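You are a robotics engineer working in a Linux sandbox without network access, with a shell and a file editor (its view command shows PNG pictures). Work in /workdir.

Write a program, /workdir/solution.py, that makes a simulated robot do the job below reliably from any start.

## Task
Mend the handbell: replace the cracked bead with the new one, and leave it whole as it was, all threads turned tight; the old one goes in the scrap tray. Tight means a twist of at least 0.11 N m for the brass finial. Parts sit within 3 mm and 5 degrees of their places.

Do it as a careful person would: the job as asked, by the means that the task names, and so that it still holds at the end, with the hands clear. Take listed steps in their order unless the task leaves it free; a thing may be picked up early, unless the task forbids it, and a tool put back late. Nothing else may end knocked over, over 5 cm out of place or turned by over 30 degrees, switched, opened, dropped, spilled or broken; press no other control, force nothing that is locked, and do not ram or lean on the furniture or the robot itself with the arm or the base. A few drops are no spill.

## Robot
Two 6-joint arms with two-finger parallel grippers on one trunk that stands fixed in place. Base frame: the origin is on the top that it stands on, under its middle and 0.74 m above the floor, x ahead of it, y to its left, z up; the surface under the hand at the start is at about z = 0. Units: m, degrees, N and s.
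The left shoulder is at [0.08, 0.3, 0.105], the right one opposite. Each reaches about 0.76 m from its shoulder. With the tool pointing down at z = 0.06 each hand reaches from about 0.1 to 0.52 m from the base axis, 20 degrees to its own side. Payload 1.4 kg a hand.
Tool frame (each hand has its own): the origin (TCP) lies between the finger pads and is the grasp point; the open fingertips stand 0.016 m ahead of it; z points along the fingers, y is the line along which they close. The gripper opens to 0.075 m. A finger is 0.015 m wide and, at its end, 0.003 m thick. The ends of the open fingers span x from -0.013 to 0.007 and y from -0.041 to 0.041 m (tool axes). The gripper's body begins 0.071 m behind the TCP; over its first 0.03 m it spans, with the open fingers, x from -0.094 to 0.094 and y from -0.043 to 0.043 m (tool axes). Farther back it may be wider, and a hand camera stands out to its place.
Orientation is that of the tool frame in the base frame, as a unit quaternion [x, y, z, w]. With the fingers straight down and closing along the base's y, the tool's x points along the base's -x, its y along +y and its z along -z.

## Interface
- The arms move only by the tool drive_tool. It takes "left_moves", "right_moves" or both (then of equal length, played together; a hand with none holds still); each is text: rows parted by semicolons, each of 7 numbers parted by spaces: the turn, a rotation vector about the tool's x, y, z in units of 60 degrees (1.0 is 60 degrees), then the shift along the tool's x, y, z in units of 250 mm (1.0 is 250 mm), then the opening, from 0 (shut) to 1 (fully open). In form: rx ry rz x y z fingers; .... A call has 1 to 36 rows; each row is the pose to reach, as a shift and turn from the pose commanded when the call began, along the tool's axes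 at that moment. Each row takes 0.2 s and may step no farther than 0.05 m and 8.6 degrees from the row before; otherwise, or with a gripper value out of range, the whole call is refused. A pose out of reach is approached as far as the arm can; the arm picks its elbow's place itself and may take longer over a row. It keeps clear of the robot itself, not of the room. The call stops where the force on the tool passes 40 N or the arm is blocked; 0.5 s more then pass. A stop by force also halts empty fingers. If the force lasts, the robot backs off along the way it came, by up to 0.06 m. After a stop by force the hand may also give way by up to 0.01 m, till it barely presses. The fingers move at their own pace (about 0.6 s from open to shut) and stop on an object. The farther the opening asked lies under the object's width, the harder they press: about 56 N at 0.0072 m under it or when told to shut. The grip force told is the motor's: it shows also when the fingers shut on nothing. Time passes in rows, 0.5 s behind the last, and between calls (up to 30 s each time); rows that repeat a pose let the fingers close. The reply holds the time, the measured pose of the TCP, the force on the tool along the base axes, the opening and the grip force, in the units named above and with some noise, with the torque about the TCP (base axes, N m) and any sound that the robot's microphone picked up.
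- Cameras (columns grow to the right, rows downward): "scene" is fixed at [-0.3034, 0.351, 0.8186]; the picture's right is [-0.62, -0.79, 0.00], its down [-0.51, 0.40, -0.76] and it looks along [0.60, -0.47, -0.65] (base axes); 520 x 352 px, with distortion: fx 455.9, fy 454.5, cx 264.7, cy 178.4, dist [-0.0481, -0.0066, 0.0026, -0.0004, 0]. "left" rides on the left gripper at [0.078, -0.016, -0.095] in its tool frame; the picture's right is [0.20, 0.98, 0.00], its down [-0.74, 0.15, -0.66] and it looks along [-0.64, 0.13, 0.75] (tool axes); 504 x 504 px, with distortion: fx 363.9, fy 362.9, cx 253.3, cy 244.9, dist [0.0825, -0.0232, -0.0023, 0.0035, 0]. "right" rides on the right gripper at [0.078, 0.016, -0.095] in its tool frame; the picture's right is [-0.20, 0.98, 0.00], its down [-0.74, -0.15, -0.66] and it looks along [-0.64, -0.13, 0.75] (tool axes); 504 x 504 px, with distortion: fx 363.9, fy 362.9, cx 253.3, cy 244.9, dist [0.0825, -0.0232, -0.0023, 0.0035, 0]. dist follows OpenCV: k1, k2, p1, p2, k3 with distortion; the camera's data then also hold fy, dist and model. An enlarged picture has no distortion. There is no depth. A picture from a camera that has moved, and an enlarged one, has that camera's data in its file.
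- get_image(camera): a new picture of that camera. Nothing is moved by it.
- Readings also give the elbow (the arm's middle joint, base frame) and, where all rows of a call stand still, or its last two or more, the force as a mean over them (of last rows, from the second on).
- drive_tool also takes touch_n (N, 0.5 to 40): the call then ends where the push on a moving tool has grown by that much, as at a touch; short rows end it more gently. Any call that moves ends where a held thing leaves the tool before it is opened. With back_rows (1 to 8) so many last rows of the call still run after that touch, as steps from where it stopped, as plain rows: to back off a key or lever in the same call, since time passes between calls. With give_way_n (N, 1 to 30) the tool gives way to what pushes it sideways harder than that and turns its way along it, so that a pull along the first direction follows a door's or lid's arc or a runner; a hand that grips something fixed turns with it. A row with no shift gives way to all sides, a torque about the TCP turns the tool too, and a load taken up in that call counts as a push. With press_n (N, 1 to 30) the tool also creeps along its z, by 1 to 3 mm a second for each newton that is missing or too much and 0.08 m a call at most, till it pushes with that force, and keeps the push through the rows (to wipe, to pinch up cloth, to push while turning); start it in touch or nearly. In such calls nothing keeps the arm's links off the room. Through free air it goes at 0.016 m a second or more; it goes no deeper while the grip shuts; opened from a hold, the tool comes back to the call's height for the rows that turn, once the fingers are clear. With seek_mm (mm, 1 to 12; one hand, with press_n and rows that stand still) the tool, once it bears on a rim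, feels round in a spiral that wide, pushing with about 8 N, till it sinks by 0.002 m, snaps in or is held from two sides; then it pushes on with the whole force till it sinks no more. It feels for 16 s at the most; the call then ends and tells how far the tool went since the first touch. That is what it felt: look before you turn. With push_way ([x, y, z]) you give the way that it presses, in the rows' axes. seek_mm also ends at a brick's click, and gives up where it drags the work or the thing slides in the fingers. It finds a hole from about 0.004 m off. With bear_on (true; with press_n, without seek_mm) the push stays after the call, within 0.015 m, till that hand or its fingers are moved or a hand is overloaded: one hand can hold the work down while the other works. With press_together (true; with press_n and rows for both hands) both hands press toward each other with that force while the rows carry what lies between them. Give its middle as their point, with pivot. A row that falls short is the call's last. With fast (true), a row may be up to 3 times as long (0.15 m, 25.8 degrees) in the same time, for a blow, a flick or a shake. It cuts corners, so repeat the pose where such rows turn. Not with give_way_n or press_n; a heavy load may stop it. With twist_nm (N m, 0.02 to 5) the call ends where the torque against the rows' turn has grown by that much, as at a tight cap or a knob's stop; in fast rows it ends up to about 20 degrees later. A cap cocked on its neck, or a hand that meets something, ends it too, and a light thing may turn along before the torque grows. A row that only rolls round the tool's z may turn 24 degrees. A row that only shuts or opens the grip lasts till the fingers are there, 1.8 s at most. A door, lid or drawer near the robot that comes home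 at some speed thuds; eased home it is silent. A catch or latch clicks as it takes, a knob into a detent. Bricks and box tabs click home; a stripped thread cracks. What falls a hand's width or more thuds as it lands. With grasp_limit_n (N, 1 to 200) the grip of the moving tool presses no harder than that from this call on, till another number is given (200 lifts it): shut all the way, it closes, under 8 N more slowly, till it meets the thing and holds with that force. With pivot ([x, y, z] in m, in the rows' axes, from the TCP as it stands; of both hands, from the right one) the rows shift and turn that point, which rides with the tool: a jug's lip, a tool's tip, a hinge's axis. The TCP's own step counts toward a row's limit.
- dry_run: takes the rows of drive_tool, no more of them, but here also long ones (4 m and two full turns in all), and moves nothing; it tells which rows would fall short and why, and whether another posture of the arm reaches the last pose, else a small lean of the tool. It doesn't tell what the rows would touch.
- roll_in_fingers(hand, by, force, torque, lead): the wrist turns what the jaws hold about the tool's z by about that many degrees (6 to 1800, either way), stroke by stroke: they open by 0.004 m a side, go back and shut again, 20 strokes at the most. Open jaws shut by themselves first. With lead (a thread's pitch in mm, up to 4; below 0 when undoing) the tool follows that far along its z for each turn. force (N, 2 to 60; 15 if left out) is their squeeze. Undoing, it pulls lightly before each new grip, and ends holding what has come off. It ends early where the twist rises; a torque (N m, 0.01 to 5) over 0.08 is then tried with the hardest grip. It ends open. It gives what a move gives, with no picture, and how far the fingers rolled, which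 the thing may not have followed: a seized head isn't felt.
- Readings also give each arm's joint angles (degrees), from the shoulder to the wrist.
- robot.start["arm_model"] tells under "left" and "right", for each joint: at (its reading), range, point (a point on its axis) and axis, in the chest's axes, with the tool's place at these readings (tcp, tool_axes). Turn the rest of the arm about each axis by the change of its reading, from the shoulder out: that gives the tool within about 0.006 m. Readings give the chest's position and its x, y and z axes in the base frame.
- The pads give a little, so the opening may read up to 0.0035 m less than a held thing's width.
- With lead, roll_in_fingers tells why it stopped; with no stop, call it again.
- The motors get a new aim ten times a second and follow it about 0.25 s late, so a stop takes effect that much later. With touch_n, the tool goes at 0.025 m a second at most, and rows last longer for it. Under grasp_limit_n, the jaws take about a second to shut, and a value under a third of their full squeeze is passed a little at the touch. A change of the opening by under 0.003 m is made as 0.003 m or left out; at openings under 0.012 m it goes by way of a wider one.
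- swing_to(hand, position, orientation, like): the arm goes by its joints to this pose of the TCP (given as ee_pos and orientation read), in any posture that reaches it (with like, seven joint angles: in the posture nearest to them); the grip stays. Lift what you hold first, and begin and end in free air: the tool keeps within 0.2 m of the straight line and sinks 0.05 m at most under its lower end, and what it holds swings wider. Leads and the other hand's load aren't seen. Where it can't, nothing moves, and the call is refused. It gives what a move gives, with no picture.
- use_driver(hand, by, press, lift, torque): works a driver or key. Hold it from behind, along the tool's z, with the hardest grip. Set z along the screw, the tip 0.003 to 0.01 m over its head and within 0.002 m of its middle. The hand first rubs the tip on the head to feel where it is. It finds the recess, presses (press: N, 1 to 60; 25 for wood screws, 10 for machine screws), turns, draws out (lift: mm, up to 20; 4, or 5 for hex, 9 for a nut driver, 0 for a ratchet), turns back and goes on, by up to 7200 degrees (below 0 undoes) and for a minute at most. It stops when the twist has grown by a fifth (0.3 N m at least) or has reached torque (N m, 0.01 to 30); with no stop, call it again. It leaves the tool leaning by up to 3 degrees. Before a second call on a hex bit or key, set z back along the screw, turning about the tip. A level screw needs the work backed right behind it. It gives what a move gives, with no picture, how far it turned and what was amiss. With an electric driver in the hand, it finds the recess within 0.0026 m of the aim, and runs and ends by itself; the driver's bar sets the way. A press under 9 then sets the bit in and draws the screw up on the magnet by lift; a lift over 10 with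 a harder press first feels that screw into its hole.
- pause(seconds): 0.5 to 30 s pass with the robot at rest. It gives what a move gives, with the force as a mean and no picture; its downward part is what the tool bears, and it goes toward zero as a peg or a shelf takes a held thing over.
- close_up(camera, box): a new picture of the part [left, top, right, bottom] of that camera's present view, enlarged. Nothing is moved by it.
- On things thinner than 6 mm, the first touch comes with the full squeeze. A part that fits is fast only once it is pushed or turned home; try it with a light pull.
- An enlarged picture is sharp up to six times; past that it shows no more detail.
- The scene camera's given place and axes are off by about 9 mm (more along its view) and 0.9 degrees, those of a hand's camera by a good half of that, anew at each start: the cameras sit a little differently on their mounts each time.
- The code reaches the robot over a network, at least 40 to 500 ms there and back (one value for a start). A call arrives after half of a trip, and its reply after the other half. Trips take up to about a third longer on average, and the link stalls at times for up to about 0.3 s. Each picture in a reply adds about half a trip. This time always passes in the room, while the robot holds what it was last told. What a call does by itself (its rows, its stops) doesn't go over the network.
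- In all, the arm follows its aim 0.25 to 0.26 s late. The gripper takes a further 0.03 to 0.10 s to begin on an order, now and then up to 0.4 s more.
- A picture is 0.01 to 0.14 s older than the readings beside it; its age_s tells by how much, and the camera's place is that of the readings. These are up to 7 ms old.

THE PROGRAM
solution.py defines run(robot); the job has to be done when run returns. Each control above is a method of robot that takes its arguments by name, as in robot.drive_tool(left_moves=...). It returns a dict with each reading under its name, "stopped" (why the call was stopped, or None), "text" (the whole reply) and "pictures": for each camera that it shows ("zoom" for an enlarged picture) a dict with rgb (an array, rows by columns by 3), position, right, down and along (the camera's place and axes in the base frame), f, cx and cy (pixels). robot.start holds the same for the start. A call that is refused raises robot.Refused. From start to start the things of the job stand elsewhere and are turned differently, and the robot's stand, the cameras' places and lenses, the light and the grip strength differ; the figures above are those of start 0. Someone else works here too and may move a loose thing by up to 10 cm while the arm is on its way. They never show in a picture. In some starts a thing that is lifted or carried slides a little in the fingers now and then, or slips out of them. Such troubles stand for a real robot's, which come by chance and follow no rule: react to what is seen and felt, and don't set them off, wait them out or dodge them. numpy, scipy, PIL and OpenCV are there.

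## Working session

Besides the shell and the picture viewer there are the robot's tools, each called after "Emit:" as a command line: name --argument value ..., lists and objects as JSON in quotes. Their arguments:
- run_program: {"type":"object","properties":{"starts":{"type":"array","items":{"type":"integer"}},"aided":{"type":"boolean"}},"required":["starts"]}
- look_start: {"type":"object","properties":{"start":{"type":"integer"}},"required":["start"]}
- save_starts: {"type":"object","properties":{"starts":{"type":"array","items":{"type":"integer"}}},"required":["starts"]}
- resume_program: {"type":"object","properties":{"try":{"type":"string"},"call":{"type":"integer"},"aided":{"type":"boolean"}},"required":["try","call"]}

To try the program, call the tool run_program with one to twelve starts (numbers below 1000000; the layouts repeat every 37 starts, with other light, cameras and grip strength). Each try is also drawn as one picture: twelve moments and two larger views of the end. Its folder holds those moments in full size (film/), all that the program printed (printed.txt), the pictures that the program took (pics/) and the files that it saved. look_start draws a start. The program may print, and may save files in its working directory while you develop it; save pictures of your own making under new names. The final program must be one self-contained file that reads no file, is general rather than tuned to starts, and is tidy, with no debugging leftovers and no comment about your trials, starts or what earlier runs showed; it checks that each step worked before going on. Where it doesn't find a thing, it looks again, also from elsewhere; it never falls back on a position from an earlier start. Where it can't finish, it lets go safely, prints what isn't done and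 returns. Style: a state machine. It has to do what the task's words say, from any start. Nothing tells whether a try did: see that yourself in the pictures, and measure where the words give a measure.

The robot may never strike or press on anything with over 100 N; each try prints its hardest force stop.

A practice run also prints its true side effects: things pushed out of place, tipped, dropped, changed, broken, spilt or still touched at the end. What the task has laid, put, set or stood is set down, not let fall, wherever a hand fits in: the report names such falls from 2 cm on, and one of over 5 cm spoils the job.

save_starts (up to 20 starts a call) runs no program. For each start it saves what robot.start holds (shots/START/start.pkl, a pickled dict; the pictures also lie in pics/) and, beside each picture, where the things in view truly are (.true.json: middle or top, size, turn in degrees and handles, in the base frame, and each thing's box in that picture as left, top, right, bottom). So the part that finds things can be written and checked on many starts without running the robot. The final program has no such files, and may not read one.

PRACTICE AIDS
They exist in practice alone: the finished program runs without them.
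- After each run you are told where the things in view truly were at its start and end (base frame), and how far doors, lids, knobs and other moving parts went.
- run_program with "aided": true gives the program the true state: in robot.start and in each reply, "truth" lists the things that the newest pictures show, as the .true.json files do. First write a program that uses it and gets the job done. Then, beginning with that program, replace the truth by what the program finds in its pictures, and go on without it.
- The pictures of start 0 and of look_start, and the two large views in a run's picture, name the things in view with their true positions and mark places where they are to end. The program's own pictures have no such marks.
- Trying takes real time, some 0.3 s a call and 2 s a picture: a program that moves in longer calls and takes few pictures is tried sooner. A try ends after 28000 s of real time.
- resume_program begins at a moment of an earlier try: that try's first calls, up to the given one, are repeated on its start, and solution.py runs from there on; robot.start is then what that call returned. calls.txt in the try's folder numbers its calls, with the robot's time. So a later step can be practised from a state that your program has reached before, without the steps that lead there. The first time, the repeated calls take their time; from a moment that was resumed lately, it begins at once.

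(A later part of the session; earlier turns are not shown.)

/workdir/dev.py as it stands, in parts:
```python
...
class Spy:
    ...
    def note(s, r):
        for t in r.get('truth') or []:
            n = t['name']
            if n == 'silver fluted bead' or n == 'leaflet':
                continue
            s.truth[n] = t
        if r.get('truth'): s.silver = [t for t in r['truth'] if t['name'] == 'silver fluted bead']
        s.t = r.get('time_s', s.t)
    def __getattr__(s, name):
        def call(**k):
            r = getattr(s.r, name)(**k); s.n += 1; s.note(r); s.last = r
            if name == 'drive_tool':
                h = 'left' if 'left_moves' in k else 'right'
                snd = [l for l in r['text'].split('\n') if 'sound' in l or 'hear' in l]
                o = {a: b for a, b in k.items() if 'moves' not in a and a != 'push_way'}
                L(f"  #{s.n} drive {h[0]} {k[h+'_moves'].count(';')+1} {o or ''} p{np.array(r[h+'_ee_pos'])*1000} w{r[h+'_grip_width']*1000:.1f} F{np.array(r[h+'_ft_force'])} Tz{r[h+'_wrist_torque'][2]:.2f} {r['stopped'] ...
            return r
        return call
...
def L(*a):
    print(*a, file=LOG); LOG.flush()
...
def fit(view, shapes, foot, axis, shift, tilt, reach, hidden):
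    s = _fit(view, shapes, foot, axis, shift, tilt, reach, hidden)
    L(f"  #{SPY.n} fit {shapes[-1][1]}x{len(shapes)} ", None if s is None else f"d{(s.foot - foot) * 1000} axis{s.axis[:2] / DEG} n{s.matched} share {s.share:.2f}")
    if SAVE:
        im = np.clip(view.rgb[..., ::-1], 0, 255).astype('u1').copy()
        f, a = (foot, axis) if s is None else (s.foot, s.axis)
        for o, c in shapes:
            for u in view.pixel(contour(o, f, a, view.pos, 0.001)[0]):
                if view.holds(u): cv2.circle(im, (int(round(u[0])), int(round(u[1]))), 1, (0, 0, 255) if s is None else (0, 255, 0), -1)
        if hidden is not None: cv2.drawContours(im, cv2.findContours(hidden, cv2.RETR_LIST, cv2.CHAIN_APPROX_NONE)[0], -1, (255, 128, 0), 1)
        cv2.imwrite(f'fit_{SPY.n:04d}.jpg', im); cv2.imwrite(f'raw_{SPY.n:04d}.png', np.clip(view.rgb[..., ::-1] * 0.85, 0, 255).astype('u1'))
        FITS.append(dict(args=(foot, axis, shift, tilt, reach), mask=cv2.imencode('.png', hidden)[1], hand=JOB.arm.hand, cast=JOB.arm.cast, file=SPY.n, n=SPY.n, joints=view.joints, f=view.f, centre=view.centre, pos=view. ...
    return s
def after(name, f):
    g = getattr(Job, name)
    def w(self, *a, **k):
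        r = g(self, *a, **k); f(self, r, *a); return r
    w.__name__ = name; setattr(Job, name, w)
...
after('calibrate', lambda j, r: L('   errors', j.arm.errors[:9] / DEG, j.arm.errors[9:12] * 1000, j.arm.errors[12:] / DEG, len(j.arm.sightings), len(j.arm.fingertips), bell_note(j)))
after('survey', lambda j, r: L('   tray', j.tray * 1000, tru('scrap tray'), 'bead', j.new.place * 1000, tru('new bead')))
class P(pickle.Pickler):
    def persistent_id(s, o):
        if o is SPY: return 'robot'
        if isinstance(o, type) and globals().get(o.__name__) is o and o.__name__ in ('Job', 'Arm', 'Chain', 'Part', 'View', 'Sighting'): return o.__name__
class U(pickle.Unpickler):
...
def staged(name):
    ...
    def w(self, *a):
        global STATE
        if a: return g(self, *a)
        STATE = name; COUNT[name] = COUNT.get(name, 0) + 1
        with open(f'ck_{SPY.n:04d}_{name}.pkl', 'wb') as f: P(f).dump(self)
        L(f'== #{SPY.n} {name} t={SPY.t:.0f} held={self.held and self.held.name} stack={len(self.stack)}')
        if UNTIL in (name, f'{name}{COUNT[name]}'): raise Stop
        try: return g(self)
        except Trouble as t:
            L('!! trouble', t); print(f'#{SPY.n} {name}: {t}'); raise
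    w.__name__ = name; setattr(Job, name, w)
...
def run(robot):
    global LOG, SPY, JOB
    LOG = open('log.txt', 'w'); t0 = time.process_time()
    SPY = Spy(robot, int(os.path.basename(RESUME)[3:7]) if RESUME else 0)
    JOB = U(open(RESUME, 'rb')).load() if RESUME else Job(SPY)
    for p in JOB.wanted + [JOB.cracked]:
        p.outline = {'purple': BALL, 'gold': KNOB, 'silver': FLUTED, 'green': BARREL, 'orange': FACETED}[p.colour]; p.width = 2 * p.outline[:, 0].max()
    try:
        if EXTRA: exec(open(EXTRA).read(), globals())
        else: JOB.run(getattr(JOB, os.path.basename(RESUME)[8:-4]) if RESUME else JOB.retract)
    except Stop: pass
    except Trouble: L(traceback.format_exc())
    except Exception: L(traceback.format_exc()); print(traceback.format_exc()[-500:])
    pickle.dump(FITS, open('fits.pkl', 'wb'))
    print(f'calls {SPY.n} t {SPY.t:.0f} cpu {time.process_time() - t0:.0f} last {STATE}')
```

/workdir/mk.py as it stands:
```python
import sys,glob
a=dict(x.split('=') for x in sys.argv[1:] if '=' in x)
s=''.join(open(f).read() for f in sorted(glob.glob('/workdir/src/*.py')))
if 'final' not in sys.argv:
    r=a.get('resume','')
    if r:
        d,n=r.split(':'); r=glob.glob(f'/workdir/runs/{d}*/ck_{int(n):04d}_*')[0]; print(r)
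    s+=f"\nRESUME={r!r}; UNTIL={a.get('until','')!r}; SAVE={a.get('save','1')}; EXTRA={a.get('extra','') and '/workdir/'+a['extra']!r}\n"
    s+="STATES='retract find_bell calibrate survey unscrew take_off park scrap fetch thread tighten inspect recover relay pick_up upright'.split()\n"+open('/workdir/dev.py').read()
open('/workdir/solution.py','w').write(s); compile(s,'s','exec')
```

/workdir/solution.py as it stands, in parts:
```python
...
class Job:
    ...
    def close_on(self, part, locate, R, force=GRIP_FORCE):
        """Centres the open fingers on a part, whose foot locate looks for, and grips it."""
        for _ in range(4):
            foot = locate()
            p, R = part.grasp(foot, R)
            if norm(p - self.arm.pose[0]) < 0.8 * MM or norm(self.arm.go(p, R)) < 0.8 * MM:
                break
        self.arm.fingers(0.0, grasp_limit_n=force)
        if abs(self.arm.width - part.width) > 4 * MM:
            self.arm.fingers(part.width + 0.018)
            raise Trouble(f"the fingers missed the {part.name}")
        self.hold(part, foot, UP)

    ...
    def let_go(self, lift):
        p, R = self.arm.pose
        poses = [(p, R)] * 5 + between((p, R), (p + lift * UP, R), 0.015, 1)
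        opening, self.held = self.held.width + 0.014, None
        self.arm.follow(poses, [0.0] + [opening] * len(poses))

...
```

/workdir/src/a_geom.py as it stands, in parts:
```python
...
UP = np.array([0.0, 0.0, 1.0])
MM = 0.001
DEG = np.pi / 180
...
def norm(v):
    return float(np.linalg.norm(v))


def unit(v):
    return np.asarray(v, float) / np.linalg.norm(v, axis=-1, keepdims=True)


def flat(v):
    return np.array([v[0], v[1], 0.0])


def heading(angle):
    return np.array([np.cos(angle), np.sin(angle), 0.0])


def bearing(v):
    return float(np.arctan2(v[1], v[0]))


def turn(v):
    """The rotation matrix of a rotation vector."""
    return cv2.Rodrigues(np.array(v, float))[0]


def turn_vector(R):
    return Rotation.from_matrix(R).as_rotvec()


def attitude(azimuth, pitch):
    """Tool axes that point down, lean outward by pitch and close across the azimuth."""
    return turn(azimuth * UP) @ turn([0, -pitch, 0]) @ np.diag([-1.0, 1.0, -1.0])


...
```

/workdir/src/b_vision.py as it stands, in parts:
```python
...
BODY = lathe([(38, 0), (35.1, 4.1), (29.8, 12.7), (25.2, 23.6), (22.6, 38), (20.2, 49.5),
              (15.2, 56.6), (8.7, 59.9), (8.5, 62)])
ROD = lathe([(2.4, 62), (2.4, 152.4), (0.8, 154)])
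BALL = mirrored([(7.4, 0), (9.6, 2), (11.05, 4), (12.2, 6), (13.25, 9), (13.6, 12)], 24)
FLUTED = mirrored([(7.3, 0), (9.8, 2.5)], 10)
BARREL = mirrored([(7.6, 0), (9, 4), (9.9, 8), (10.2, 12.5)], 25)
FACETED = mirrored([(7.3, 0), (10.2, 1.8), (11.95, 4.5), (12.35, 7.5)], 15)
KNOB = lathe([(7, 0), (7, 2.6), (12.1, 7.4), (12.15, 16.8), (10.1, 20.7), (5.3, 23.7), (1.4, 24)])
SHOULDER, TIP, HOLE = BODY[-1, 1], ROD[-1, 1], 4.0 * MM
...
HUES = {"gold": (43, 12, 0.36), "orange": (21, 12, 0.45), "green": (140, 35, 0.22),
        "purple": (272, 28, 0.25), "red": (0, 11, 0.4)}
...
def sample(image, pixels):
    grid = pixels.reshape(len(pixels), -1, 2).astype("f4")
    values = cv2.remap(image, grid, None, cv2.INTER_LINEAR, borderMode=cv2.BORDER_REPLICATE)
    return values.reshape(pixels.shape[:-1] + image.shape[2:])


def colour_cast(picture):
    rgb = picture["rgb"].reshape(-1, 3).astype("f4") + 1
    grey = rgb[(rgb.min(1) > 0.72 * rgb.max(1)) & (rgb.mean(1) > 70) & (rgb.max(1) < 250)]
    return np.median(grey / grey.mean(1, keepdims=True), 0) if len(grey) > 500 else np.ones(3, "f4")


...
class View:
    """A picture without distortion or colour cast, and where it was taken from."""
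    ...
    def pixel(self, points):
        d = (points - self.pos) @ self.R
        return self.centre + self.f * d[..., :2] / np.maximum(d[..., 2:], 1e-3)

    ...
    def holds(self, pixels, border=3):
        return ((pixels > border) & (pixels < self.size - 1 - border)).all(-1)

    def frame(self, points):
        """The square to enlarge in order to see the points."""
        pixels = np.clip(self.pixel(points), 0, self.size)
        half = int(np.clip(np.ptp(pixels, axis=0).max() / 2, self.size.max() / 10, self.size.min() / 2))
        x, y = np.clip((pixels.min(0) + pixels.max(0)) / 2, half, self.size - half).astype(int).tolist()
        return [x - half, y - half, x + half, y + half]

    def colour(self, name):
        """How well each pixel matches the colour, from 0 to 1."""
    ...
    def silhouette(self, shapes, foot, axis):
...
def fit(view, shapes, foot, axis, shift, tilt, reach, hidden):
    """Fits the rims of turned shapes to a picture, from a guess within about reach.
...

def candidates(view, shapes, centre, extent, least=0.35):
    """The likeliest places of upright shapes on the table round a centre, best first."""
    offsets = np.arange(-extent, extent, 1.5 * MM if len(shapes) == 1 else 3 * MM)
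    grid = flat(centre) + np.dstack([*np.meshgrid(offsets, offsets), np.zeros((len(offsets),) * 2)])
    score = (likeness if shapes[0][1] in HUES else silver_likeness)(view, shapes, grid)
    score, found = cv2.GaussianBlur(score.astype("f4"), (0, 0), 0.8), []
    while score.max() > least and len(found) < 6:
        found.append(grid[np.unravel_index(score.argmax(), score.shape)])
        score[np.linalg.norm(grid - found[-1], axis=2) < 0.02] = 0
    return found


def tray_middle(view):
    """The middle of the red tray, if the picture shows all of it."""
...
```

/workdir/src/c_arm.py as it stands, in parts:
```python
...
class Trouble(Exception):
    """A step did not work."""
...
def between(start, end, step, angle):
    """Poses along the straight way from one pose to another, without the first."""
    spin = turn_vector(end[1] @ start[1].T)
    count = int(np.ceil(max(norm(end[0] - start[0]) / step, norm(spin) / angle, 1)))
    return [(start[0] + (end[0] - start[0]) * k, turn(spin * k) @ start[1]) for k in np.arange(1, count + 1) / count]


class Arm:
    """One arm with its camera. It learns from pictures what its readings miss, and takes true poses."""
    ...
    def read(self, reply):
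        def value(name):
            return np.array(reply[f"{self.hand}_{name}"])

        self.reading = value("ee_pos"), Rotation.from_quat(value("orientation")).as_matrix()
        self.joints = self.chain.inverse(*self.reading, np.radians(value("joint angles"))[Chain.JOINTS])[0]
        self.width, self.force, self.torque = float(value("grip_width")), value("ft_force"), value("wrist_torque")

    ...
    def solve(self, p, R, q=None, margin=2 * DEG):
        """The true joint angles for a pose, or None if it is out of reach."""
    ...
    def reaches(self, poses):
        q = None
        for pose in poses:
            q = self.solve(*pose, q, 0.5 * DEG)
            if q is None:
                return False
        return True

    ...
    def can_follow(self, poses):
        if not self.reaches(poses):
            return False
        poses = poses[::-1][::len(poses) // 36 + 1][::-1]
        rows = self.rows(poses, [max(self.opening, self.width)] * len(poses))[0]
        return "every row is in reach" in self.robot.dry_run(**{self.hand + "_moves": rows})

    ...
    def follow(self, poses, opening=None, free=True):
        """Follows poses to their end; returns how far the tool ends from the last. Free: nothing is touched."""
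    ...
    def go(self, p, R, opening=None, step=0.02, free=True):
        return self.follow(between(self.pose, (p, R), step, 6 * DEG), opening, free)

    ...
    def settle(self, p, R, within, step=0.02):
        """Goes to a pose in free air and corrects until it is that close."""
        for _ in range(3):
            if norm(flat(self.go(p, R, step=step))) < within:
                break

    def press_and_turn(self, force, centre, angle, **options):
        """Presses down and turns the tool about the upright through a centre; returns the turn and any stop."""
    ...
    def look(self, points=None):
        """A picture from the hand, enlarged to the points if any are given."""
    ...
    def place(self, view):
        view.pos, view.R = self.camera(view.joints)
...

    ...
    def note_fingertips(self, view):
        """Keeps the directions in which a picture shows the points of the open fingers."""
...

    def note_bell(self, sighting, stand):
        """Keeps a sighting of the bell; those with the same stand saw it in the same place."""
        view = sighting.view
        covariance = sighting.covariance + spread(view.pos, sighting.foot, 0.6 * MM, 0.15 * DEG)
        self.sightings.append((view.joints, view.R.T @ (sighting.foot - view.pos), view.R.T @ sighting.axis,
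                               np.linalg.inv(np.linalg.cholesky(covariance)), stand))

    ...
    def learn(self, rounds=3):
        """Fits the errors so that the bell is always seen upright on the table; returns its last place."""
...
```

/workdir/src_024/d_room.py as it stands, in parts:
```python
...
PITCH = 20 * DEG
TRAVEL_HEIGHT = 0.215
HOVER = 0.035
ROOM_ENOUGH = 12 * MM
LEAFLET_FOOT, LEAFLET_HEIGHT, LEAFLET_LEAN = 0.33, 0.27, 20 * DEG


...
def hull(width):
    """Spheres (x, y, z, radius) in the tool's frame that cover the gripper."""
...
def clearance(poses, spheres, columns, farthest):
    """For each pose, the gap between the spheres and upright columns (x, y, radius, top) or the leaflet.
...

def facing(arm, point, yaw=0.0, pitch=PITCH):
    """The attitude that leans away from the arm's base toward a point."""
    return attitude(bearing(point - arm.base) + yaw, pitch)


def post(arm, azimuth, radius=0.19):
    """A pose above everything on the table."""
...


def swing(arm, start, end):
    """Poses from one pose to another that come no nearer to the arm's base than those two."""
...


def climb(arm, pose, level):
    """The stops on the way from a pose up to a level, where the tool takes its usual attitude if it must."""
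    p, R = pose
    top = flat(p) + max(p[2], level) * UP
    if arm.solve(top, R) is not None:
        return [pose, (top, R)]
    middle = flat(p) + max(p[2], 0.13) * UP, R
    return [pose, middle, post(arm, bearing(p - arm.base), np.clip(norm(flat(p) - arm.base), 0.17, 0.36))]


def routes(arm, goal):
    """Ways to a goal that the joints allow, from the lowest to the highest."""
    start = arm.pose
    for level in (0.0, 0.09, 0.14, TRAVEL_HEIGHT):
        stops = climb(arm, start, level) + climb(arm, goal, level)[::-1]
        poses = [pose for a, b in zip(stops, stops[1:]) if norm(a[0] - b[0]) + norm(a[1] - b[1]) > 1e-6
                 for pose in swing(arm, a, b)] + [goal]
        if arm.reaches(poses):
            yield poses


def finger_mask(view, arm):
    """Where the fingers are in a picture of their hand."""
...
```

```bash
cd /workdir && cat > src/e_job.py <<'E'


# ---------------------------------------------------------------- the job

THREAD_PITCH, THREAD_TURNS = 0.8 * MM, 6
GRIP_FORCE, TURNING_GRIP = 25, 40
PRESS, FIRM_PRESS = 10, 15
TIGHT = 0.22  # N m
PLAY = 0.014  # by how much the open fingers are wider than a part
OVER_ROD = TIP + 0.015
MOST_TROUBLES, MOST_IN_A_ROW = 30, 8

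# Yaw and pitch in degrees, and how far back from the bell and how high the tool stands, in mm.
CALIBRATION_VIEWS = [(0, 15, 60, 210), (45, 15, 50, 210), (70, 15, 110, 110), (75, 10, 30, 200), (25, 28, 100, 235),
                     (-25, 5, 60, 170), (-70, 15, 110, 110), (-75, 10, 30, 200), (-45, 15, 50, 210), (0, 20, 20, 200)]


class Part:
    """A loose part. It is gripped by its middle, some way ahead of the tool's origin."""

    def __init__(self, name, outline, colour, ahead):
        self.name, self.outline, self.colour, self.ahead = name, outline, colour, ahead * MM
        self.height, self.width = outline[-1, 1], 2 * outline[:, 0].max()
        self.place = self.last_seen = None
        self.false_leads = []

    def shape(self, height=0.0):
        return self.outline + [0, height], self.colour

    def grasp(self, foot, R):
        return foot + self.height / 2 * UP - self.ahead * R[:, 2], R


def box(foot, radius, low, high):
    return foot + np.array([(x, y, z) for x in (-radius, radius) for y in (-radius, radius) for z in (low, high)])


def prior(across_table, height):
    return np.diag([across_table, across_table, height]) ** 2


# How far a guess may be off, as a covariance of its place and a spread of its tilt.
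ON_TABLE, ANYHOW = (prior(0.03, 0.7 * MM), 0.15 * DEG), (prior(0.03, 0.03), 5 * DEG)


class Job:
    """The state machine. Each state does one step and returns the next state, or None to have it chosen."""

    def __init__(self, robot):
        self.robot = robot
        self.arms = [Arm(robot, "right"), Arm(robot, "left")]
        self.arm = self.arms[0]
        self.cast = colour_cast(robot.start["pictures"]["scene"])
        self.overview = View(robot.start["pictures"]["scene"], self.cast)
        self.cracked, self.new = Part("cracked bead", BALL, "purple", 11), Part("new bead", BALL, "purple", 10)
        self.finial = Part("finial", KNOB, "gold", 7)
        upper = [Part("lower silver bead", FLUTED, "silver", 13.3), Part("green bead", BARREL, "green", 7),
                 Part("orange bead", FACETED, "orange", 11), Part("upper silver bead", FLUTED, "silver", 13.3), self.finial]
        self.stack, self.wanted = [self.cracked] + upper, [self.new] + upper
        self.bell = self.tray = self.held = self.grip = self.lost = None
        self.rise, self.undone = 0.0, 0.0
        self.surveyed = self.scrapped = self.tight = self.done = False
        self.troubles, self.in_a_row = 0, 0

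    # What is where

    def seat(self, count=None):
        """The height at which a part sits on so many others."""
        return SHOULDER + sum(part.height for part in self.stack[:count])

    def top_foot(self):
        return self.bell + (self.seat(-1) + self.rise) * UP

    def bell_shapes(self):
        return [(BODY, "gold"), (ROD, "gold")] + [part.shape(self.seat(k) + self.rise * (part is self.finial))
                                                  for k, part in enumerate(self.stack)]

    def standing(self, without=None):
        return [part for part in self.wanted + [self.cracked] if part.place is not None and part is not without]

    def columns(self, without=None):
        """What stands on the table, as upright columns (x, y, radius, top)."""
        columns = [(*part.place[:2], part.width / 2, part.height) for part in self.standing(without)]
        if self.bell is not None:
            columns += [(*self.bell[:2], np.interp(z, BODY[1:-1, 1], BODY[1:-1, 0]), z + 0.004) for z in np.arange(0, 0.06, 0.004)]
            columns += [(*self.bell[:2], 0.003, TIP), (*self.bell[:2], 0.0135, self.seat() + self.rise)]
        if self.tray is not None and without is not self.cracked:
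            columns.append((*self.tray[:2], 0.066, 0.024))
        return columns

    def known_things(self, view, without):
        """Where a picture shows the things whose places are known."""
        mask = view.silhouette(self.bell_shapes(), self.bell, UP)
        for part in self.standing(without):
            mask |= view.silhouette([part.shape()], part.place, UP)
        margin = int(0.003 * view.f / norm(self.bell - view.pos)) + 1
        return cv2.dilate(mask, np.ones((2 * margin + 1,) * 2, "u1"))

    def carrying(self, foot, R):
        """The pose, turned about like R, that stands the held part upright with its foot at a point."""
        R = turn(np.cross(R @ self.grip[1], UP)) @ R
        for _ in range(3):
            R = turn(np.cross(R @ self.grip[1], UP)) @ R
        return foot - R @ self.grip[0], R

    def held_pose(self):
        p, R = self.arm.pose
        return p + R @ self.grip[0], R @ self.grip[1]

    def hold(self, part, foot, axis):
        p, R = self.arm.pose
        middle = R.T @ (foot + part.height / 2 * axis - p) * [1, 0, 1]
        self.held, self.grip = part, (middle - part.height / 2 * unit(R.T @ axis), unit(R.T @ axis))

    def hand_spheres(self, width):
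        if self.held is None:
            return hull(width)
        return np.vstack([hull(width), [*self.grip[0] + self.held.height / 2 * self.grip[1], self.held.width / 2]])

    # Moving

    def travel(self, p, R, opening=None):
        """Takes the lowest way to a pose that leaves room round the hand and what it holds."""
        arm, ways = self.arm, []
        spheres = self.hand_spheres(arm.width if opening is None else opening)
        if opening is not None and arm.width > opening + 0.005:
            arm.fingers(opening)
        for poses in routes(arm, (p, R)):
            gaps = clearance([arm.pose] + poses, spheres, self.columns(), max(p[0], arm.pose[0][0]))
            ways.append((min(gaps.min() + MM - min(ROOM_ENOUGH, gaps[0], gaps[-1]), 0), poses))
        for lack, poses in sorted(ways, key=lambda way: -way[0]):
            if lack > -ROOM_ENOUGH * 0.6 and arm.can_follow(poses):
                return arm.follow(poses, opening)
        raise Trouble(f"the {arm.hand} arm finds no free way")

    def has_room(self, pose):
        return (clearance([pose], hull(self.arm.width), self.columns(), self.bell[0] + 0.02)[0] > ROOM_ENOUGH
                and self.arm.can_follow([pose]))

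    def attitude_for(self, point, poses, pitches=(20,)):
        """The plainest attitude toward a point whose poses the arm can follow, or None."""
        for pitch in pitches:
            for yaw in (0, -25, 25, -50, 50, -75, 75):
                R = facing(self.arm, point, yaw * DEG, pitch * DEG)
                if self.arm.can_follow(poses(R)):
                    return R
        return None

    def rest(self):
        self.travel(*post(self.arm, self.arm.side * 25 * DEG))

    def stand_off(self, point):
        """Goes to where the hand's camera looks at a point from above all things."""
        out = point - self.arm.base
        self.travel(*post(self.arm, bearing(out), np.clip(norm(flat(out)) - 0.1, 0.15, 0.34)))

    # Looking

    def scene(self, points=None):
        """A picture from the fixed camera, enlarged to the points if any are given."""
        if points is None:
            view = View(self.robot.get_image(camera="scene")["pictures"]["scene"], self.cast)
        else:
            view = View(self.robot.close_up(camera="scene", box=self.overview.frame(points))["pictures"]["zoom"], self.cast)
        view.pos = self.overview.pos
        return view

    def surveys(self, near=None):
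        """Pictures of the table from one place after another, beginning round a point if one is given."""
        if near is not None:
            self.rest()
            yield self.scene(box(flat(near), 0.085, 0, 0))
            self.stand_off(near)
            yield self.arm.look()
        self.rest()
        yield self.scene()
        for azimuth in (10, 45, 80, -25):
            self.travel(*post(self.arm, -self.arm.side * azimuth * DEG, 0.16))
            yield self.arm.look()
            yield self.scene()

    def sight(self, shapes, place, extent, trust=ON_TABLE, part=None):
        """A sighting of upright shapes within some way of a place, or None."""
        view = self.arm.look(box(flat(place), extent + 0.015, 0, shapes[-1][0][-1, 1]))
        fingers = finger_mask(view, self.arm)
        for foot in candidates(view, shapes, place, extent, fingers | self.known_things(view, part) if part else fingers):
            sighting = fit(view, shapes, foot, UP, *trust, 6 * MM if shapes[0][1] in HUES else 3 * MM, fingers)
            if sighting and sighting.share > 0.55:
                return sighting
        return None

    def sight_bell(self, trust=ON_TABLE, reach=4 * MM, lifted=0.0):
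        foot = self.bell + lifted * UP
        view = self.arm.look(np.vstack([box(foot, 0.04, 0, 0.02), box(foot, 0.016, TIP, max(self.seat(), TIP) + 0.01)]))
        sighting = fit(view, self.bell_shapes(), foot, UP, *trust, reach, finger_mask(view, self.arm))
        return sighting if sighting and sighting.share > 0.5 and sighting.matched > 30 else None

    def see_bell(self):
        """Brings the bell's place up to date."""
        before = self.bell = flat(self.bell)
        sighting = self.sight_bell() or self.sight(self.bell_shapes(), before, 0.12)
        self.bell = sighting and sighting.foot
        if sighting is None or norm(self.bell - before) > 0.012:
            raise Trouble("the bell is not where it was")

    def see_part(self, part):
        """Brings the place of a part on the table up to date."""
        before = flat(part.place)
        view = self.arm.look(box(before, 0.022, 0, part.height))
        sighting = fit(view, [part.shape()], before, UP, *ON_TABLE, 4 * MM, finger_mask(view, self.arm))
        if sighting is None or sighting.share < 0.6:
            sighting = self.sight([part.shape()], before, 0.03, part=part)
        if sighting is None:
            part.place = None
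            part.false_leads.append(before)
            raise Trouble(f"the {part.name} is not where it was")
        part.place = part.last_seen = sighting.foot

    def see_held(self):
        """Brings up to date how the held part sits in the fingers."""
        part, (foot, axis) = self.held, self.held_pose()
        if not self.holding():
            raise Trouble(f"the {part.name} is not in the fingers")
        view = self.arm.look(box(foot, 0.016, -0.004, part.height))
        sighting = fit(view, [part.shape()], foot, axis, prior(0.7 * MM, 1.5 * MM), 1.5 * DEG, 4 * MM, finger_mask(view, self.arm))
        if sighting and sighting.share > 0.45:
            self.hold(part, sighting.foot, sighting.axis)

    def holding(self):
        return self.held is not None and self.arm.opening == 0 and self.arm.width > 0.6 * self.held.width

    def sight_on_rod(self, part, view, count):
        """A sighting of a part that sits on so many others, or None."""
        foot = self.bell + (self.seat(count) + self.rise * (part is self.finial)) * UP
        sighting = fit(view, [part.shape()], foot, UP, prior(0.5 * MM, 3 * MM if part is self.finial else MM), 0.5 * DEG,
                       5 * MM if part is self.finial else 2 * MM, finger_mask(view, self.arm))
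        return sighting if sighting and sighting.share > 0.55 else None

    def rod_views(self, low, high):
        """Enlarged pictures of the rod between two heights, from one side after another."""
        for yaw in (0, 40, -40):
            R = facing(self.arm, self.bell, yaw * DEG)
            pose = self.bell + 0.205 * UP + 0.04 * unit(flat(R[:, 0])), R
            if self.has_room(pose):
                self.travel(*pose)
                self.see_bell()
                yield self.arm.look(box(self.bell, 0.018, low - 0.005, high + 0.005))

    def find_tray(self):
        for view in self.surveys():
            lead = tray_middle(view)
            if lead is not None:
                self.stand_off(lead)
                seen = tray_middle(self.arm.look())
                self.tray = lead if seen is None else seen
                return
        raise Trouble("the tray is nowhere to be seen")

    def find_part(self, part):
        """Looks for a part on the table, first round where it was last."""
        near = self.bell if part.last_seen is None else part.last_seen
        for count, view in enumerate(self.surveys(part.last_seen)):
            extent = 0.115 if count < 2 and part.last_seen is not None else 0.33
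            leads = candidates(view, [part.shape()], near, extent, self.known_things(view, part))
            for lead in sorted(leads, key=lambda lead: norm(lead - near)):
                if any(norm(lead - other) < 0.015 for other in part.false_leads) or not on_bench(lead):
                    continue
                if norm(lead - self.arm.base) > 0.19:
                    self.stand_off(lead)
                    sighting = self.sight([part.shape()], lead, 0.025, part=part)
                    if sighting is None:
                        continue
                    lead = sighting.foot
                part.place = flat(lead)
                return
        part.false_leads = []
        raise Trouble(f"the {part.name} is nowhere to be seen")

    # Steps that several states share

    def close_on(self, part, locate, R):
        """Centres the open fingers on a part, whose foot locate looks for, and grips it."""
        arm = self.arm
        for _ in range(3):
            foot = locate()
            p, R = part.grasp(foot, R)
            miss = arm.pose[0] - p
            if norm(miss) > 0.008:
                raise Trouble(f"the {part.name} is not between the fingers")
            if norm(flat(miss)) < 1.2 * MM and abs(miss[2]) < 1.5 * MM or norm(arm.go(p, R, free=False)) < MM:
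                break
        arm.fingers(0.0, grasp_limit_n=TURNING_GRIP if part is self.finial else GRIP_FORCE)
        if abs(arm.width - part.width) > 3.5 * MM:
            arm.fingers(part.width + PLAY)
            raise Trouble(f"the fingers missed the {part.name}")
        self.hold(part, foot, UP)

    def locate_top(self):
        self.see_bell()
        return self.top_foot()

    def let_go(self, lift):
        p, R = self.arm.pose
        poses = [(p, R)] * 5 + between((p, R), (p + lift * UP, R), 0.015, 1)
        opening, self.lost, self.held = self.held.width + PLAY, self.held, None
        self.arm.follow(poses, [0.0] + [opening] * (len(poses) - 1) + [opening])
        self.lost = None

    def stroke_range(self):
        """The yaws between which the hand can turn the finial."""
        foot, ends = self.bell + (TIP + 0.002) * UP, []
        for way in (-1, 1):
            yaws = way * np.arange(80, -31, -10) * DEG
            ends.append(next((yaw for yaw in yaws if self.arm.can_follow(
                [self.finial.grasp(foot, facing(self.arm, foot, yaw + way * 4 * DEG))])), 0.0))
        if ends[1] - ends[0] < 30 * DEG:
            raise Trouble("the finial is out of reach")
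        return ends

    def grip_finial(self, yaw):
        """Brings the open fingers round the finial at a yaw and grips it."""
        arm, finial, opening = self.arm, self.finial, self.finial.width + 0.02
        if norm(arm.pose[0] - finial.grasp(self.top_foot(), arm.pose[1])[0]) > 0.015:
            R = facing(arm, self.bell)
            self.travel(*finial.grasp(self.top_foot() + 0.04 * UP, R), opening)
            arm.go(*finial.grasp(self.locate_top(), R))
        foot = self.top_foot()
        begin = turn_vector(arm.pose[1] @ facing(arm, foot).T)[2]
        yaws = np.linspace(begin, yaw, 2 + int(abs(yaw - begin) / (7 * DEG)))
        poses = [arm.pose] * 3 + [finial.grasp(foot, facing(arm, foot, k)) for k in yaws]
        self.held = None
        arm.follow(poses, [arm.opening] + [opening] * len(poses))
        self.close_on(finial, self.locate_top, facing(arm, foot, yaw))

    def comes_off(self):
        """Lifts the finial a little and sees whether the bell stays behind."""
        p, R = self.arm.pose
        self.arm.go(p + 0.011 * UP, R, step=0.004, free=False)
        self.stack.pop()
        sighting = self.sight_bell((prior(2 * MM, 8 * MM), DEG), 6 * MM, 4 * MM)
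        if sighting and sighting.foot[2] - self.bell[2] < 3.5 * MM:
            return True
        self.stack.append(self.finial)
        self.arm.go(p + MM * UP, R, step=0.004, free=False)
        return False

    def free_spots(self):
        """Places on the table where the hand has room to stand the held part and to take it again, with its poses."""
        arm, spots = self.arm, []
        columns = np.array(self.columns())
        for radius in np.arange(0.21, 0.35, 0.015):
            for azimuth in np.arange(-1.5, 1.5, 0.015 / radius):
                spot = arm.base + radius * heading(azimuth)
                gap = (np.linalg.norm(columns[:, :2] - spot[:2], axis=1) - columns[:, 2]).min()
                if 0.11 < spot[0] < LEAFLET_FOOT - 0.045 and -0.43 < spot[1] < 0.38 and gap > 0.03 and norm(spot - self.bell) > 0.09:
                    crowding = max(0.042 - gap, 0) + (max(0.08 - norm(spot - self.new.place), 0) if self.new.place is not None else 0)
                    spots.append((norm(spot - self.bell) + 10 * crowding + 2 * max(0.24 - radius, 0), spot))
        for _, spot in sorted(spots, key=lambda item: item[0]):
            plain = [self.finial.grasp(spot + height * UP, facing(arm, spot)) for height in (HOVER, -0.012)]
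            if clearance(plain, hull(0.045), columns, 0).min() < ROOM_ENOUGH or not arm.can_follow(plain):
                continue
            for yaw in (0, -40, 40, -80, 80):
                poses = [self.carrying(spot + height * UP, facing(arm, spot, yaw * DEG)) for height in (HOVER, 0)]
                if clearance(poses, hull(0.04), columns, 0).min() > ROOM_ENOUGH and arm.can_follow(poses):
                    yield spot, poses[0][1]

    def grasps(self, part):
        """Attitudes in which the hand can take a part off the table, the best first."""
        arm, options = self.arm, []
        columns, spheres = self.columns(part), hull(part.width + PLAY)
        tangent = np.cross(unit(flat(part.place) - arm.base), UP)
        for lean in (0, -15, 15, -30):
            for yaw in range(-90, 91, 15):
                for pitch in (20, 10, 0, 30, 40, 50):
                    R = turn(lean * DEG * tangent) @ facing(arm, part.place, yaw * DEG, pitch * DEG)
                    poses = [part.grasp(part.place + height * UP, R) for height in (HOVER, 0)]
                    options.append((abs(yaw) / 90 + abs(pitch - 20) / 8 + abs(lean) / 5, poses))
        rated = []
        for cost, poses in options:
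            gap = clearance(poses, spheres, columns, part.place[0]).min()
            if gap > MM and off_table(poses[-1], spheres):
                rated.append((cost + max(ROOM_ENOUGH - gap, 0) / (2 * MM), poses))
        for _, poses in sorted(rated, key=lambda option: option[0]):
            if arm.can_follow(poses):
                yield poses[0][1]

    def threading_attitude(self):
        """The attitude in which the held part can go down the rod, or None if it must be gripped anew."""
        def poses(R):
            return [self.carrying(self.bell + height * UP, R) for height in (OVER_ROD, self.seat())]

        if self.held is self.finial and norm(np.cross(self.grip[1], attitude(0, PITCH)[2])) > 8 * DEG:
            return None
        return self.attitude_for(self.bell, poses) if 5 * DEG < np.arctan2(-self.grip[1][0], -self.grip[1][2]) < 42 * DEG else None

    # States

    def retract(self):
        """Lifts both hands above all things and out of the fixed camera's view."""
        for arm in self.arms[::-1]:
            self.arm = arm
            arm.go(flat(arm.pose[0]) + (TRAVEL_HEIGHT + 0.01) * UP, facing(arm, arm.pose[0]))
            self.rest()

    def find_bell(self):
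        for view in self.surveys():
            for lead in candidates(view, self.bell_shapes(), [0.27, 0.0], 0.45)[:2]:
                nearer = min(self.arms, key=lambda arm: norm(lead - arm.base) + 0.03 * arm.side)
                if nearer is not self.arm and not self.surveyed:
                    self.rest()
                    self.arm = nearer
                self.stand_off(lead)
                if self.held is None:
                    self.arm.note_fingertips(self.arm.look())
                    self.arm.learn()
                sighting = self.sight(self.bell_shapes(), lead, 0.1, ANYHOW)
                if sighting:
                    self.arm.note_bell(sighting, moved=True)
                    self.bell = self.arm.learn()
                    return None if self.surveyed else self.calibrate
        raise Trouble("the bell is nowhere to be seen")

    def calibrate(self):
        """Looks at the bell from several sides, to learn where the hand and its camera truly are."""
        arm = self.arm
        for yaw, pitch, back, height in CALIBRATION_VIEWS:
            R = facing(arm, self.bell, yaw * DEG, pitch * DEG)
            poses = [(self.bell + MM * (height * UP + share * back * unit(flat(R[:, 0]))), R) for share in (1, 0.7, 0.4)]
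            pose = next((pose for pose in poses if self.has_room(pose)), None)
            if pose is None:
                continue
            self.travel(*pose)
            sighting = self.sight_bell(ANYHOW, 8 * MM) or self.sight(self.bell_shapes(), self.bell, 0.12, ANYHOW)
            if sighting:
                arm.note_bell(sighting, moved=norm(flat(sighting.foot - self.bell)) > 0.025)
                arm.note_fingertips(arm.look(box(arm.pose[0] + 0.012 * R[:, 2], 0.035, 0, 0)))
                self.bell = arm.learn()
        if len(arm.sightings) < 4:
            self.bell = None
            raise Trouble("the bell cannot be seen well")

    def survey(self):
        """Sets the fixed camera right by the bell, and finds the tray and the new bead."""
        self.rest()
        for lead in candidates(self.scene(), self.bell_shapes(), self.bell, 0.06)[:1]:
            self.overview.pos = self.overview.pos - (lead - flat(self.bell))
        self.find_tray()
        self.find_part(self.new)
        self.surveyed = True

    def unscrew(self):
        low, high = self.stroke_range()
        while self.undone < 2.5 * THREAD_TURNS:
            self.grip_finial(low)
            turned, _ = self.arm.press_and_turn(PRESS, self.held_pose()[0], high - low)
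            self.undone += turned / (2 * np.pi)
            self.rise = min(self.undone, THREAD_TURNS) * THREAD_PITCH
            if self.undone > THREAD_TURNS - 0.3 and self.comes_off():
                self.rise = self.undone = 0.0
                self.arm.go(*self.carrying(self.bell + OVER_ROD * UP, facing(self.arm, self.bell, high / 2)))
                return None
        raise Trouble("the finial does not come off")

    def take_off(self):
        """Lifts the top bead off the rod. For the lowest, the hand leans further, to keep off the rod's tip."""
        arm, part = self.arm, self.stack[-1]
        feet = self.bell + OVER_ROD * UP, self.top_foot()
        R = self.attitude_for(self.bell, lambda R: [part.grasp(foot, R) for foot in feet],
                              (30, 34, 27) if len(self.stack) == 1 else (20, 15, 25))
        if R is None:
            raise Trouble(f"the {part.name} is out of reach")
        self.travel(*part.grasp(feet[0], R), part.width + PLAY + 0.004)
        arm.go(*part.grasp(self.locate_top(), R))
        self.close_on(part, self.locate_top, R)
        self.stack.pop()
        part.last_seen = self.bell
        arm.rise(OVER_ROD - self.seat(), step=0.012)

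    def park(self):
        """Stands the held part on a free spot of the table."""
        arm, part = self.arm, self.held
        spot, R = next(self.free_spots(), (None, None))
        if spot is None:
            raise Trouble(f"there is no room for the {part.name}")
        self.travel(*self.carrying(spot + HOVER * UP, R))
        self.see_held()
        view = arm.look(box(spot, 0.04, 0, 0.02))
        for other in self.standing():
            for lead in candidates(view, [other.shape()], spot, 0.028, finger_mask(view, arm) | self.known_things(view, None)):
                sighting = fit(view, [other.shape()], lead, UP, *ON_TABLE, 4 * MM, finger_mask(view, arm))
                if sighting and sighting.share > 0.6:
                    other.place = other.last_seen = sighting.foot
                    raise Trouble(f"the {other.name} is in the way")
        arm.go(*self.carrying(spot + 0.004 * UP, R), step=0.015)
        arm.go(*self.carrying(spot - 0.7 * MM * UP, R), step=0.002, free=False)
        part.place, part.last_seen, part.false_leads = spot, spot, []
        self.let_go(HOVER)
        self.see_part(part)

    def scrap(self):
        """Lays the cracked bead in the tray."""
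        arm, part = self.arm, self.cracked
        self.stand_off(self.tray)
        self.tray = tray_middle(arm.look())
        if self.tray is None:
            self.find_tray()
        middle = self.grip[0] + part.height / 2 * self.grip[1]

        def poses(R):
            return [(self.tray + height * UP - R @ middle, R) for height in (0.06, 0.017)]

        R = self.attitude_for(self.tray, poses, (30, 40, 20, 50, 10, 0))
        if R is None:
            raise Trouble("the tray is out of reach")
        self.travel(*poses(R)[0])
        view = arm.look()
        floor = view.pixel(self.tray + 0.004 * UP + 0.02 * np.array([heading(k * np.pi / 4) for k in range(8)]))
        if sample(view.colour("red"), floor).mean() < 0.7:
            raise Trouble("the tray is not where it was")
        arm.go(*poses(R)[1], step=0.008, free=False)
        part.last_seen = self.tray
        self.let_go(0.05)
        self.scrapped = True

    def fetch(self):
        """Takes the part that is needed next off the table."""
        arm, part = self.arm, self.wanted[len(self.stack)] if self.scrapped else self.cracked
        if part.place is None:
            self.find_part(part)
        for R in self.grasps(part):
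            try:
                self.travel(*part.grasp(part.place + HOVER * UP, R), part.width + PLAY)
                break
            except Trouble:
                continue
        else:
            part.false_leads.append(part.place)
            part.place = None
            raise Trouble(f"the {part.name} is out of reach")

        def locate():
            self.see_part(part)
            return part.place

        before = part.place
        if norm(locate() - before) > 0.008:
            raise Trouble(f"the {part.name} is not where it was")
        arm.follow([part.grasp(part.place + height * UP, R) for height in np.linspace(HOVER, 0, 5)], free=False)
        self.close_on(part, locate, R)
        part.place, part.false_leads = None, []
        arm.rise(HOVER, step=0.012)
        self.see_held()

    def thread(self):
        """Sets the held part on the rod, and leads a bead down to its seat."""
        arm, part, R = self.arm, self.held, self.threading_attitude()
        if R is None or self.in_a_row % 3 == 2:
            return self.park
        self.travel(*self.carrying(self.bell + OVER_ROD * UP, R))
        part.last_seen, outward = self.bell, unit(flat(self.bell) - arm.base)
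        depth = 0.003 if part is self.finial else 0.007
        for miss in (0, 2.2, -2.2, 4.4, -4.4):
            self.see_held()
            self.see_bell()
            tip = self.bell + TIP * UP + miss * MM * outward
            arm.settle(*self.carrying(tip + 0.004 * UP, R), 0.6 * MM, step=0.006)
            if arm.go(*self.carrying(tip - depth * UP, R), step=0.003, free=False)[2] < depth / 2:
                break
            arm.go(*self.carrying(tip + 0.012 * UP, R), step=0.006)
        else:
            raise Trouble(f"the {part.name} does not go on the rod")
        if part is self.finial:
            self.stack.append(part)
            self.rise = THREAD_TURNS * THREAD_PITCH
            return self.tighten
        p, R = self.carrying(self.bell + (self.seat() + MM) * UP, R)
        short = max((FINGER_ROOM - (p - tip) @ R[:, 2]) / R[2, 2], 0)
        arm.go(p + short * UP + (miss * MM) * outward, R, step=0.008, free=False)
        self.stack.append(part)
        self.let_go(OVER_ROD - self.seat(-1) - short)
        if not self.sight_on_rod(part, arm.look(box(self.top_foot(), 0.018, -0.005, 0.03)), -1):
            self.lost = part
            raise Trouble(f"the {part.name} is not seen on the rod")

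    def tighten(self):
        """Screws the finial down until the twist is well over what is asked."""
        arm, (low, high), turns = self.arm, self.stroke_range(), 0.0
        if self.held:
            begin = turn_vector(arm.pose[1] @ facing(arm, self.bell).T)[2]
            turns -= arm.press_and_turn(PRESS, self.held_pose()[0], low - begin, twist_nm=TIGHT)[0] / (2 * np.pi)
        rise = self.rise
        while turns < 2 * THREAD_TURNS:
            self.rise = max(rise - turns * THREAD_PITCH, 0)
            self.grip_finial(high)
            turned, stopped = arm.press_and_turn(FIRM_PRESS, self.held_pose()[0], low - high, twist_nm=TIGHT)
            turns -= turned / (2 * np.pi)
            if stopped:
                self.tight = True
                self.let_go(0.035)
                return None
        raise Trouble("the finial does not get tight")

    def inspect(self):
        """Looks whether the finial is home and the cracked bead lies in the tray."""
        sighting = next(filter(None, (self.sight_on_rod(self.finial, view, -1) for view in self.rod_views(TIP - 0.01, TIP + 0.02))), None)
        self.rise = sighting and sighting.foot[2] - self.bell[2] - self.seat(-1)
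        self.done = True

    def recover(self):
        """Gets the hand free after a step that failed, and sees where the part in hand has got to."""
        arm = self.arm
        if self.held and (self.held in self.stack or not self.holding()):
            self.lost, self.held = self.held, None
        if self.held is None and arm.opening < 0.03:
            arm.fingers(0.042)
        height = arm.pose[0][2]
        by_rod = self.bell is not None and norm(flat(arm.pose[0] - self.bell)) < 0.045
        lift = (OVER_ROD + 0.025 if by_rod else HOVER + 0.02) - height
        if lift > 0.003:
            arm.rise(min(lift, 0.01), step=0.005)
            arm.rise(height + lift - arm.pose[0][2])
        if self.lost and self.bell is not None:
            self.take_stock(self.lost)
            self.lost = None

    def take_stock(self, part):
        """Sees whether a part that has left the fingers is on the rod."""
        if part in self.stack:
            self.stack.remove(part)
        views = self.rod_views(self.seat(), self.seat() + part.height)
        if any(self.sight_on_rod(part, view, None) for view in views):
            self.stack.append(part)
            part.place = None
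        elif part is self.finial:
            self.rise = self.undone = 0.0

    def choose(self):
        """The state that comes next, by how things stand."""
        if self.done:
            return None
        if self.bell is None:
            return self.find_bell
        if not self.surveyed:
            return self.survey if len(self.arm.sightings) > 3 else self.calibrate
        if self.held is self.cracked:
            return self.scrap
        if self.held:
            return self.thread if self.scrapped and self.held is self.wanted[len(self.stack)] else self.park
        if self.cracked in self.stack:
            return self.unscrew if self.stack[-1] is self.finial else self.take_off
        if self.stack != self.wanted or not self.scrapped:
            return self.fetch
        return self.inspect if self.tight else self.tighten

    def run(self, state):
        while state:
            progress = len(self.stack), self.scrapped, self.surveyed
            try:
                state = state() or self.choose()
            except (Trouble, self.robot.Refused) as trouble:
                self.troubles, self.in_a_row = self.troubles + 1, self.in_a_row + 1
                if self.troubles > MOST_TROUBLES or self.in_a_row > MOST_IN_A_ROW:
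                    print(f"Giving up: {trouble}.")
                    break
                state = self.recover
            if progress != (len(self.stack), self.scrapped, self.surveyed):
                self.in_a_row = 0
        self.rest()


def run(robot):
    job = Job(robot)
    job.run(job.retract)
E
python - <<'E'
s=open('/workdir/src/b_vision.py').read()
s=s.replace('''def candidates(view, shapes, centre, extent, least=0.35):
    """The likeliest places of upright shapes on the table round a centre, best first."""''','''def candidates(view, shapes, centre, extent, hidden=None):
    """The likeliest places of upright shapes on the table round a centre, best first."""''')
s=s.replace('''    while score.max() > least and len(found) < 6:''','''    if hidden is not None:
        score[sample(hidden, view.pixel(grid + shapes[0][0][-1, 1] / 2 * UP)) > 0] = 0
    while score.max() > 0.35 and len(found) < 6:''')
open('/workdir/src/b_vision.py','w').write(s)
s=open('/workdir/src/c_arm.py').read()
s=s.replace('''    def note_bell(self, sighting, stand):
        """Keeps a sighting of the bell; those with the same stand saw it in the same place."""
        view = sighting.view
''','''    def note_bell(self, sighting, moved):
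        """Keeps a sighting of the bell; those with the same stand saw it in the same place."""
        view, stand = sighting.view, self.sightings[-1][-1] + moved if self.sightings else 0
''')
open('/workdir/src/c_arm.py','w').write(s)
s=open('/workdir/src/d_room.py').read()
s=s.replace('''ROOM_ENOUGH = 12 * MM
''','''ROOM_ENOUGH = 12 * MM
FINGER_ROOM = 0.059  # how far behind the tool's origin the space between the fingers is free
''')
s=s.replace('''def facing(arm''','''def off_table(pose, spheres):
    """Whether all of the gripper but the fingers' ends is well above the table."""
    behind = spheres[spheres[:, 2] < -0.015]
    return (pose[0][2] + behind[:, :3] @ pose[1][2] - behind[:, 3]).min() > 0.008


def on_bench(point):
    """Whether a point lies on the bench's free part, off the robot's feet."""
    feet = np.array([(0, 0), (0.05, 0.3), (0.05, -0.3)])
    return 0.03 < point[0] < 0.55 and abs(point[1]) < 0.55 and np.linalg.norm(feet - point[:2], axis=1).min() > 0.085


def facing(arm''')
s=s.replace('''    for level in (0.0, 0.09, 0.14, TRAVEL_HEIGHT):
        stops = climb(arm, start, level) + climb(arm, goal, level)[::-1]
        poses = [pose for a, b in zip(stops, stops[1:]) if norm(a[0] - b[0]) + norm(a[1] - b[1]) > 1e-6
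                 for pose in swing(arm, a, b)] + [goal]
        if arm.reaches(poses):
            yield poses
''','''    for aside in (False, True):
        for level in (0.0, 0.09, 0.14, TRAVEL_HEIGHT):
            stops = climb(arm, start, level, aside) + climb(arm, goal, level, aside)[::-1]
            poses = [pose for a, b in zip(stops, stops[1:]) if norm(a[0] - b[0]) + norm(a[1] - b[1]) > 1e-6
                     for pose in swing(arm, a, b)] + [goal]
            if arm.reaches(poses):
                yield poses
''')
s=s.replace('''def climb(arm, pose, level):
    """The stops on the way from a pose up to a level, where the tool takes its usual attitude if it must."""
    p, R = pose
    top = flat(p) + max(p[2], level) * UP
    if arm.solve(top, R) is not None:
        return [pose, (top, R)]
''','''def climb(arm, pose, level, aside):
    """The stops on the way from a pose up to a level, where the tool takes its usual attitude if it must.

    Aside: from a pose near the arm's base, the tool first moves outward.
    """
    p, R = pose
    out = flat(p) - arm.base
    if aside and norm(out) < 0.2 and p[2] < 0.1:
        return [pose] + climb(arm, (arm.base + 0.21 * unit(out) + 0.09 * UP, facing(arm, p)), level, False)
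    top = flat(p) + max(p[2], level) * UP
    if arm.solve(top, R) is not None:
        return [pose, (top, R)]
''')
open('/workdir/src/d_room.py','w').write(s)
s=open('/workdir/dev.py').read()
s=s.replace('''{r['stopped'] or ''} {snd or ''}")
''','''{r['stopped'] or ''} {snd or ''}", {a: b for a, b in r.items() if not a.startswith(('left_', 'right_', 'chest')) and a not in ('time_s', 'pictures', 'truth', 'text', 'stopped', 'taken')} or '')
            if name == 'dry_run' and 'every row is in reach' not in r:
                L(f"  #{s.n} dry", [str(b)[:110] for a, b in r.items() if 'short' in a])
''')
s=s.replace("'truth'): s.silver","'truth'): s.silver")
s=s.replace("after('survey'","after('inspect', lambda j, r: print('rise', j.rise, 'troubles', j.troubles))\nafter('survey'")
s=s.replace("        except Trouble as t:\n            L('!! trouble', t); print(f'#{SPY.n} {name}: {t}'); raise","        except (Trouble, SPY.Refused) as t:\n            L('!! trouble', t); print(f'#{SPY.n} {name}: {str(t)[:90]}'); raise")
s=s.replace("    for p in JOB.wanted + [JOB.cracked]:\n        p.outline = {'purple': BALL, 'gold': KNOB, 'silver': FLUTED, 'green': BARREL, 'orange': FACETED}[p.colour]; p.width = 2 * p.outline[:, 0].max()\n","")
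s=s.replace("        if isinstance(o, type) and","        if isinstance(o, View): o.colours = {}\n        if isinstance(o, type) and")
open('/workdir/dev.py','w').write(s)
E
python mk.py; du -sh runs; df -h /workdir | tail -1
```

```text
588M	runs
/dev/vda        252G  2.1G   80G   3% /
```

```bash
cd /workdir && python - <<'E'
s=open('src/e_job.py').read()
def rep(a,b):
    global s
    assert s.count(a)==1,(a,s.count(a)); s=s.replace(a,b)
rep('''        R = turn(np.cross(R @ self.grip[1], UP)) @ R
        for _ in range(3):''','''        for _ in range(4):''')
rep('''        if R is None or self.in_a_row % 3 == 2:
''','''        if R is None:
''')
rep('''            raise Trouble(f"the {part.name} does not go on the rod")''','''            raise Trouble(f"the {part.name} does not go on the rod", self.park)''')
rep('''        self.arm.follow(poses, [0.0] + [opening] * (len(poses) - 1) + [opening])''','''        self.arm.follow(poses, [0.0] + [opening] * len(poses))''')
rep('''            self.find_tray()
        middle =''','''            self.find_tray()
        self.see_held()
        middle =''')
rep('''            raise Trouble(f"the {part.name} does not go on the rod", self.park)''','''            self.regrip = True
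            raise Trouble(f"the {part.name} does not go on the rod")''')
rep('''        if R is None:
            return self.park''','''        if R is None or self.regrip:
            return self.park''')
rep('''self.surveyed = self.scrapped = self.tight = self.done = False''','''self.surveyed = self.scrapped = self.regrip = self.tight = self.done = False''')
rep('''        self.hold(part, foot, UP)

''','''        self.hold(part, foot, UP)
        self.regrip = False

''')
rep('''        while state:
            progress''','''        for _ in range(MOST_STEPS):
            if state is None:
                break
            progress''')
rep("MOST_TROUBLES, MOST_IN_A_ROW = 30, 8","MOST_STEPS, MOST_TROUBLES, MOST_IN_A_ROW = 150, 30, 8")
open('src/e_job.py','w').write(s)
E
python mk.py
```

```text
(no output)
```

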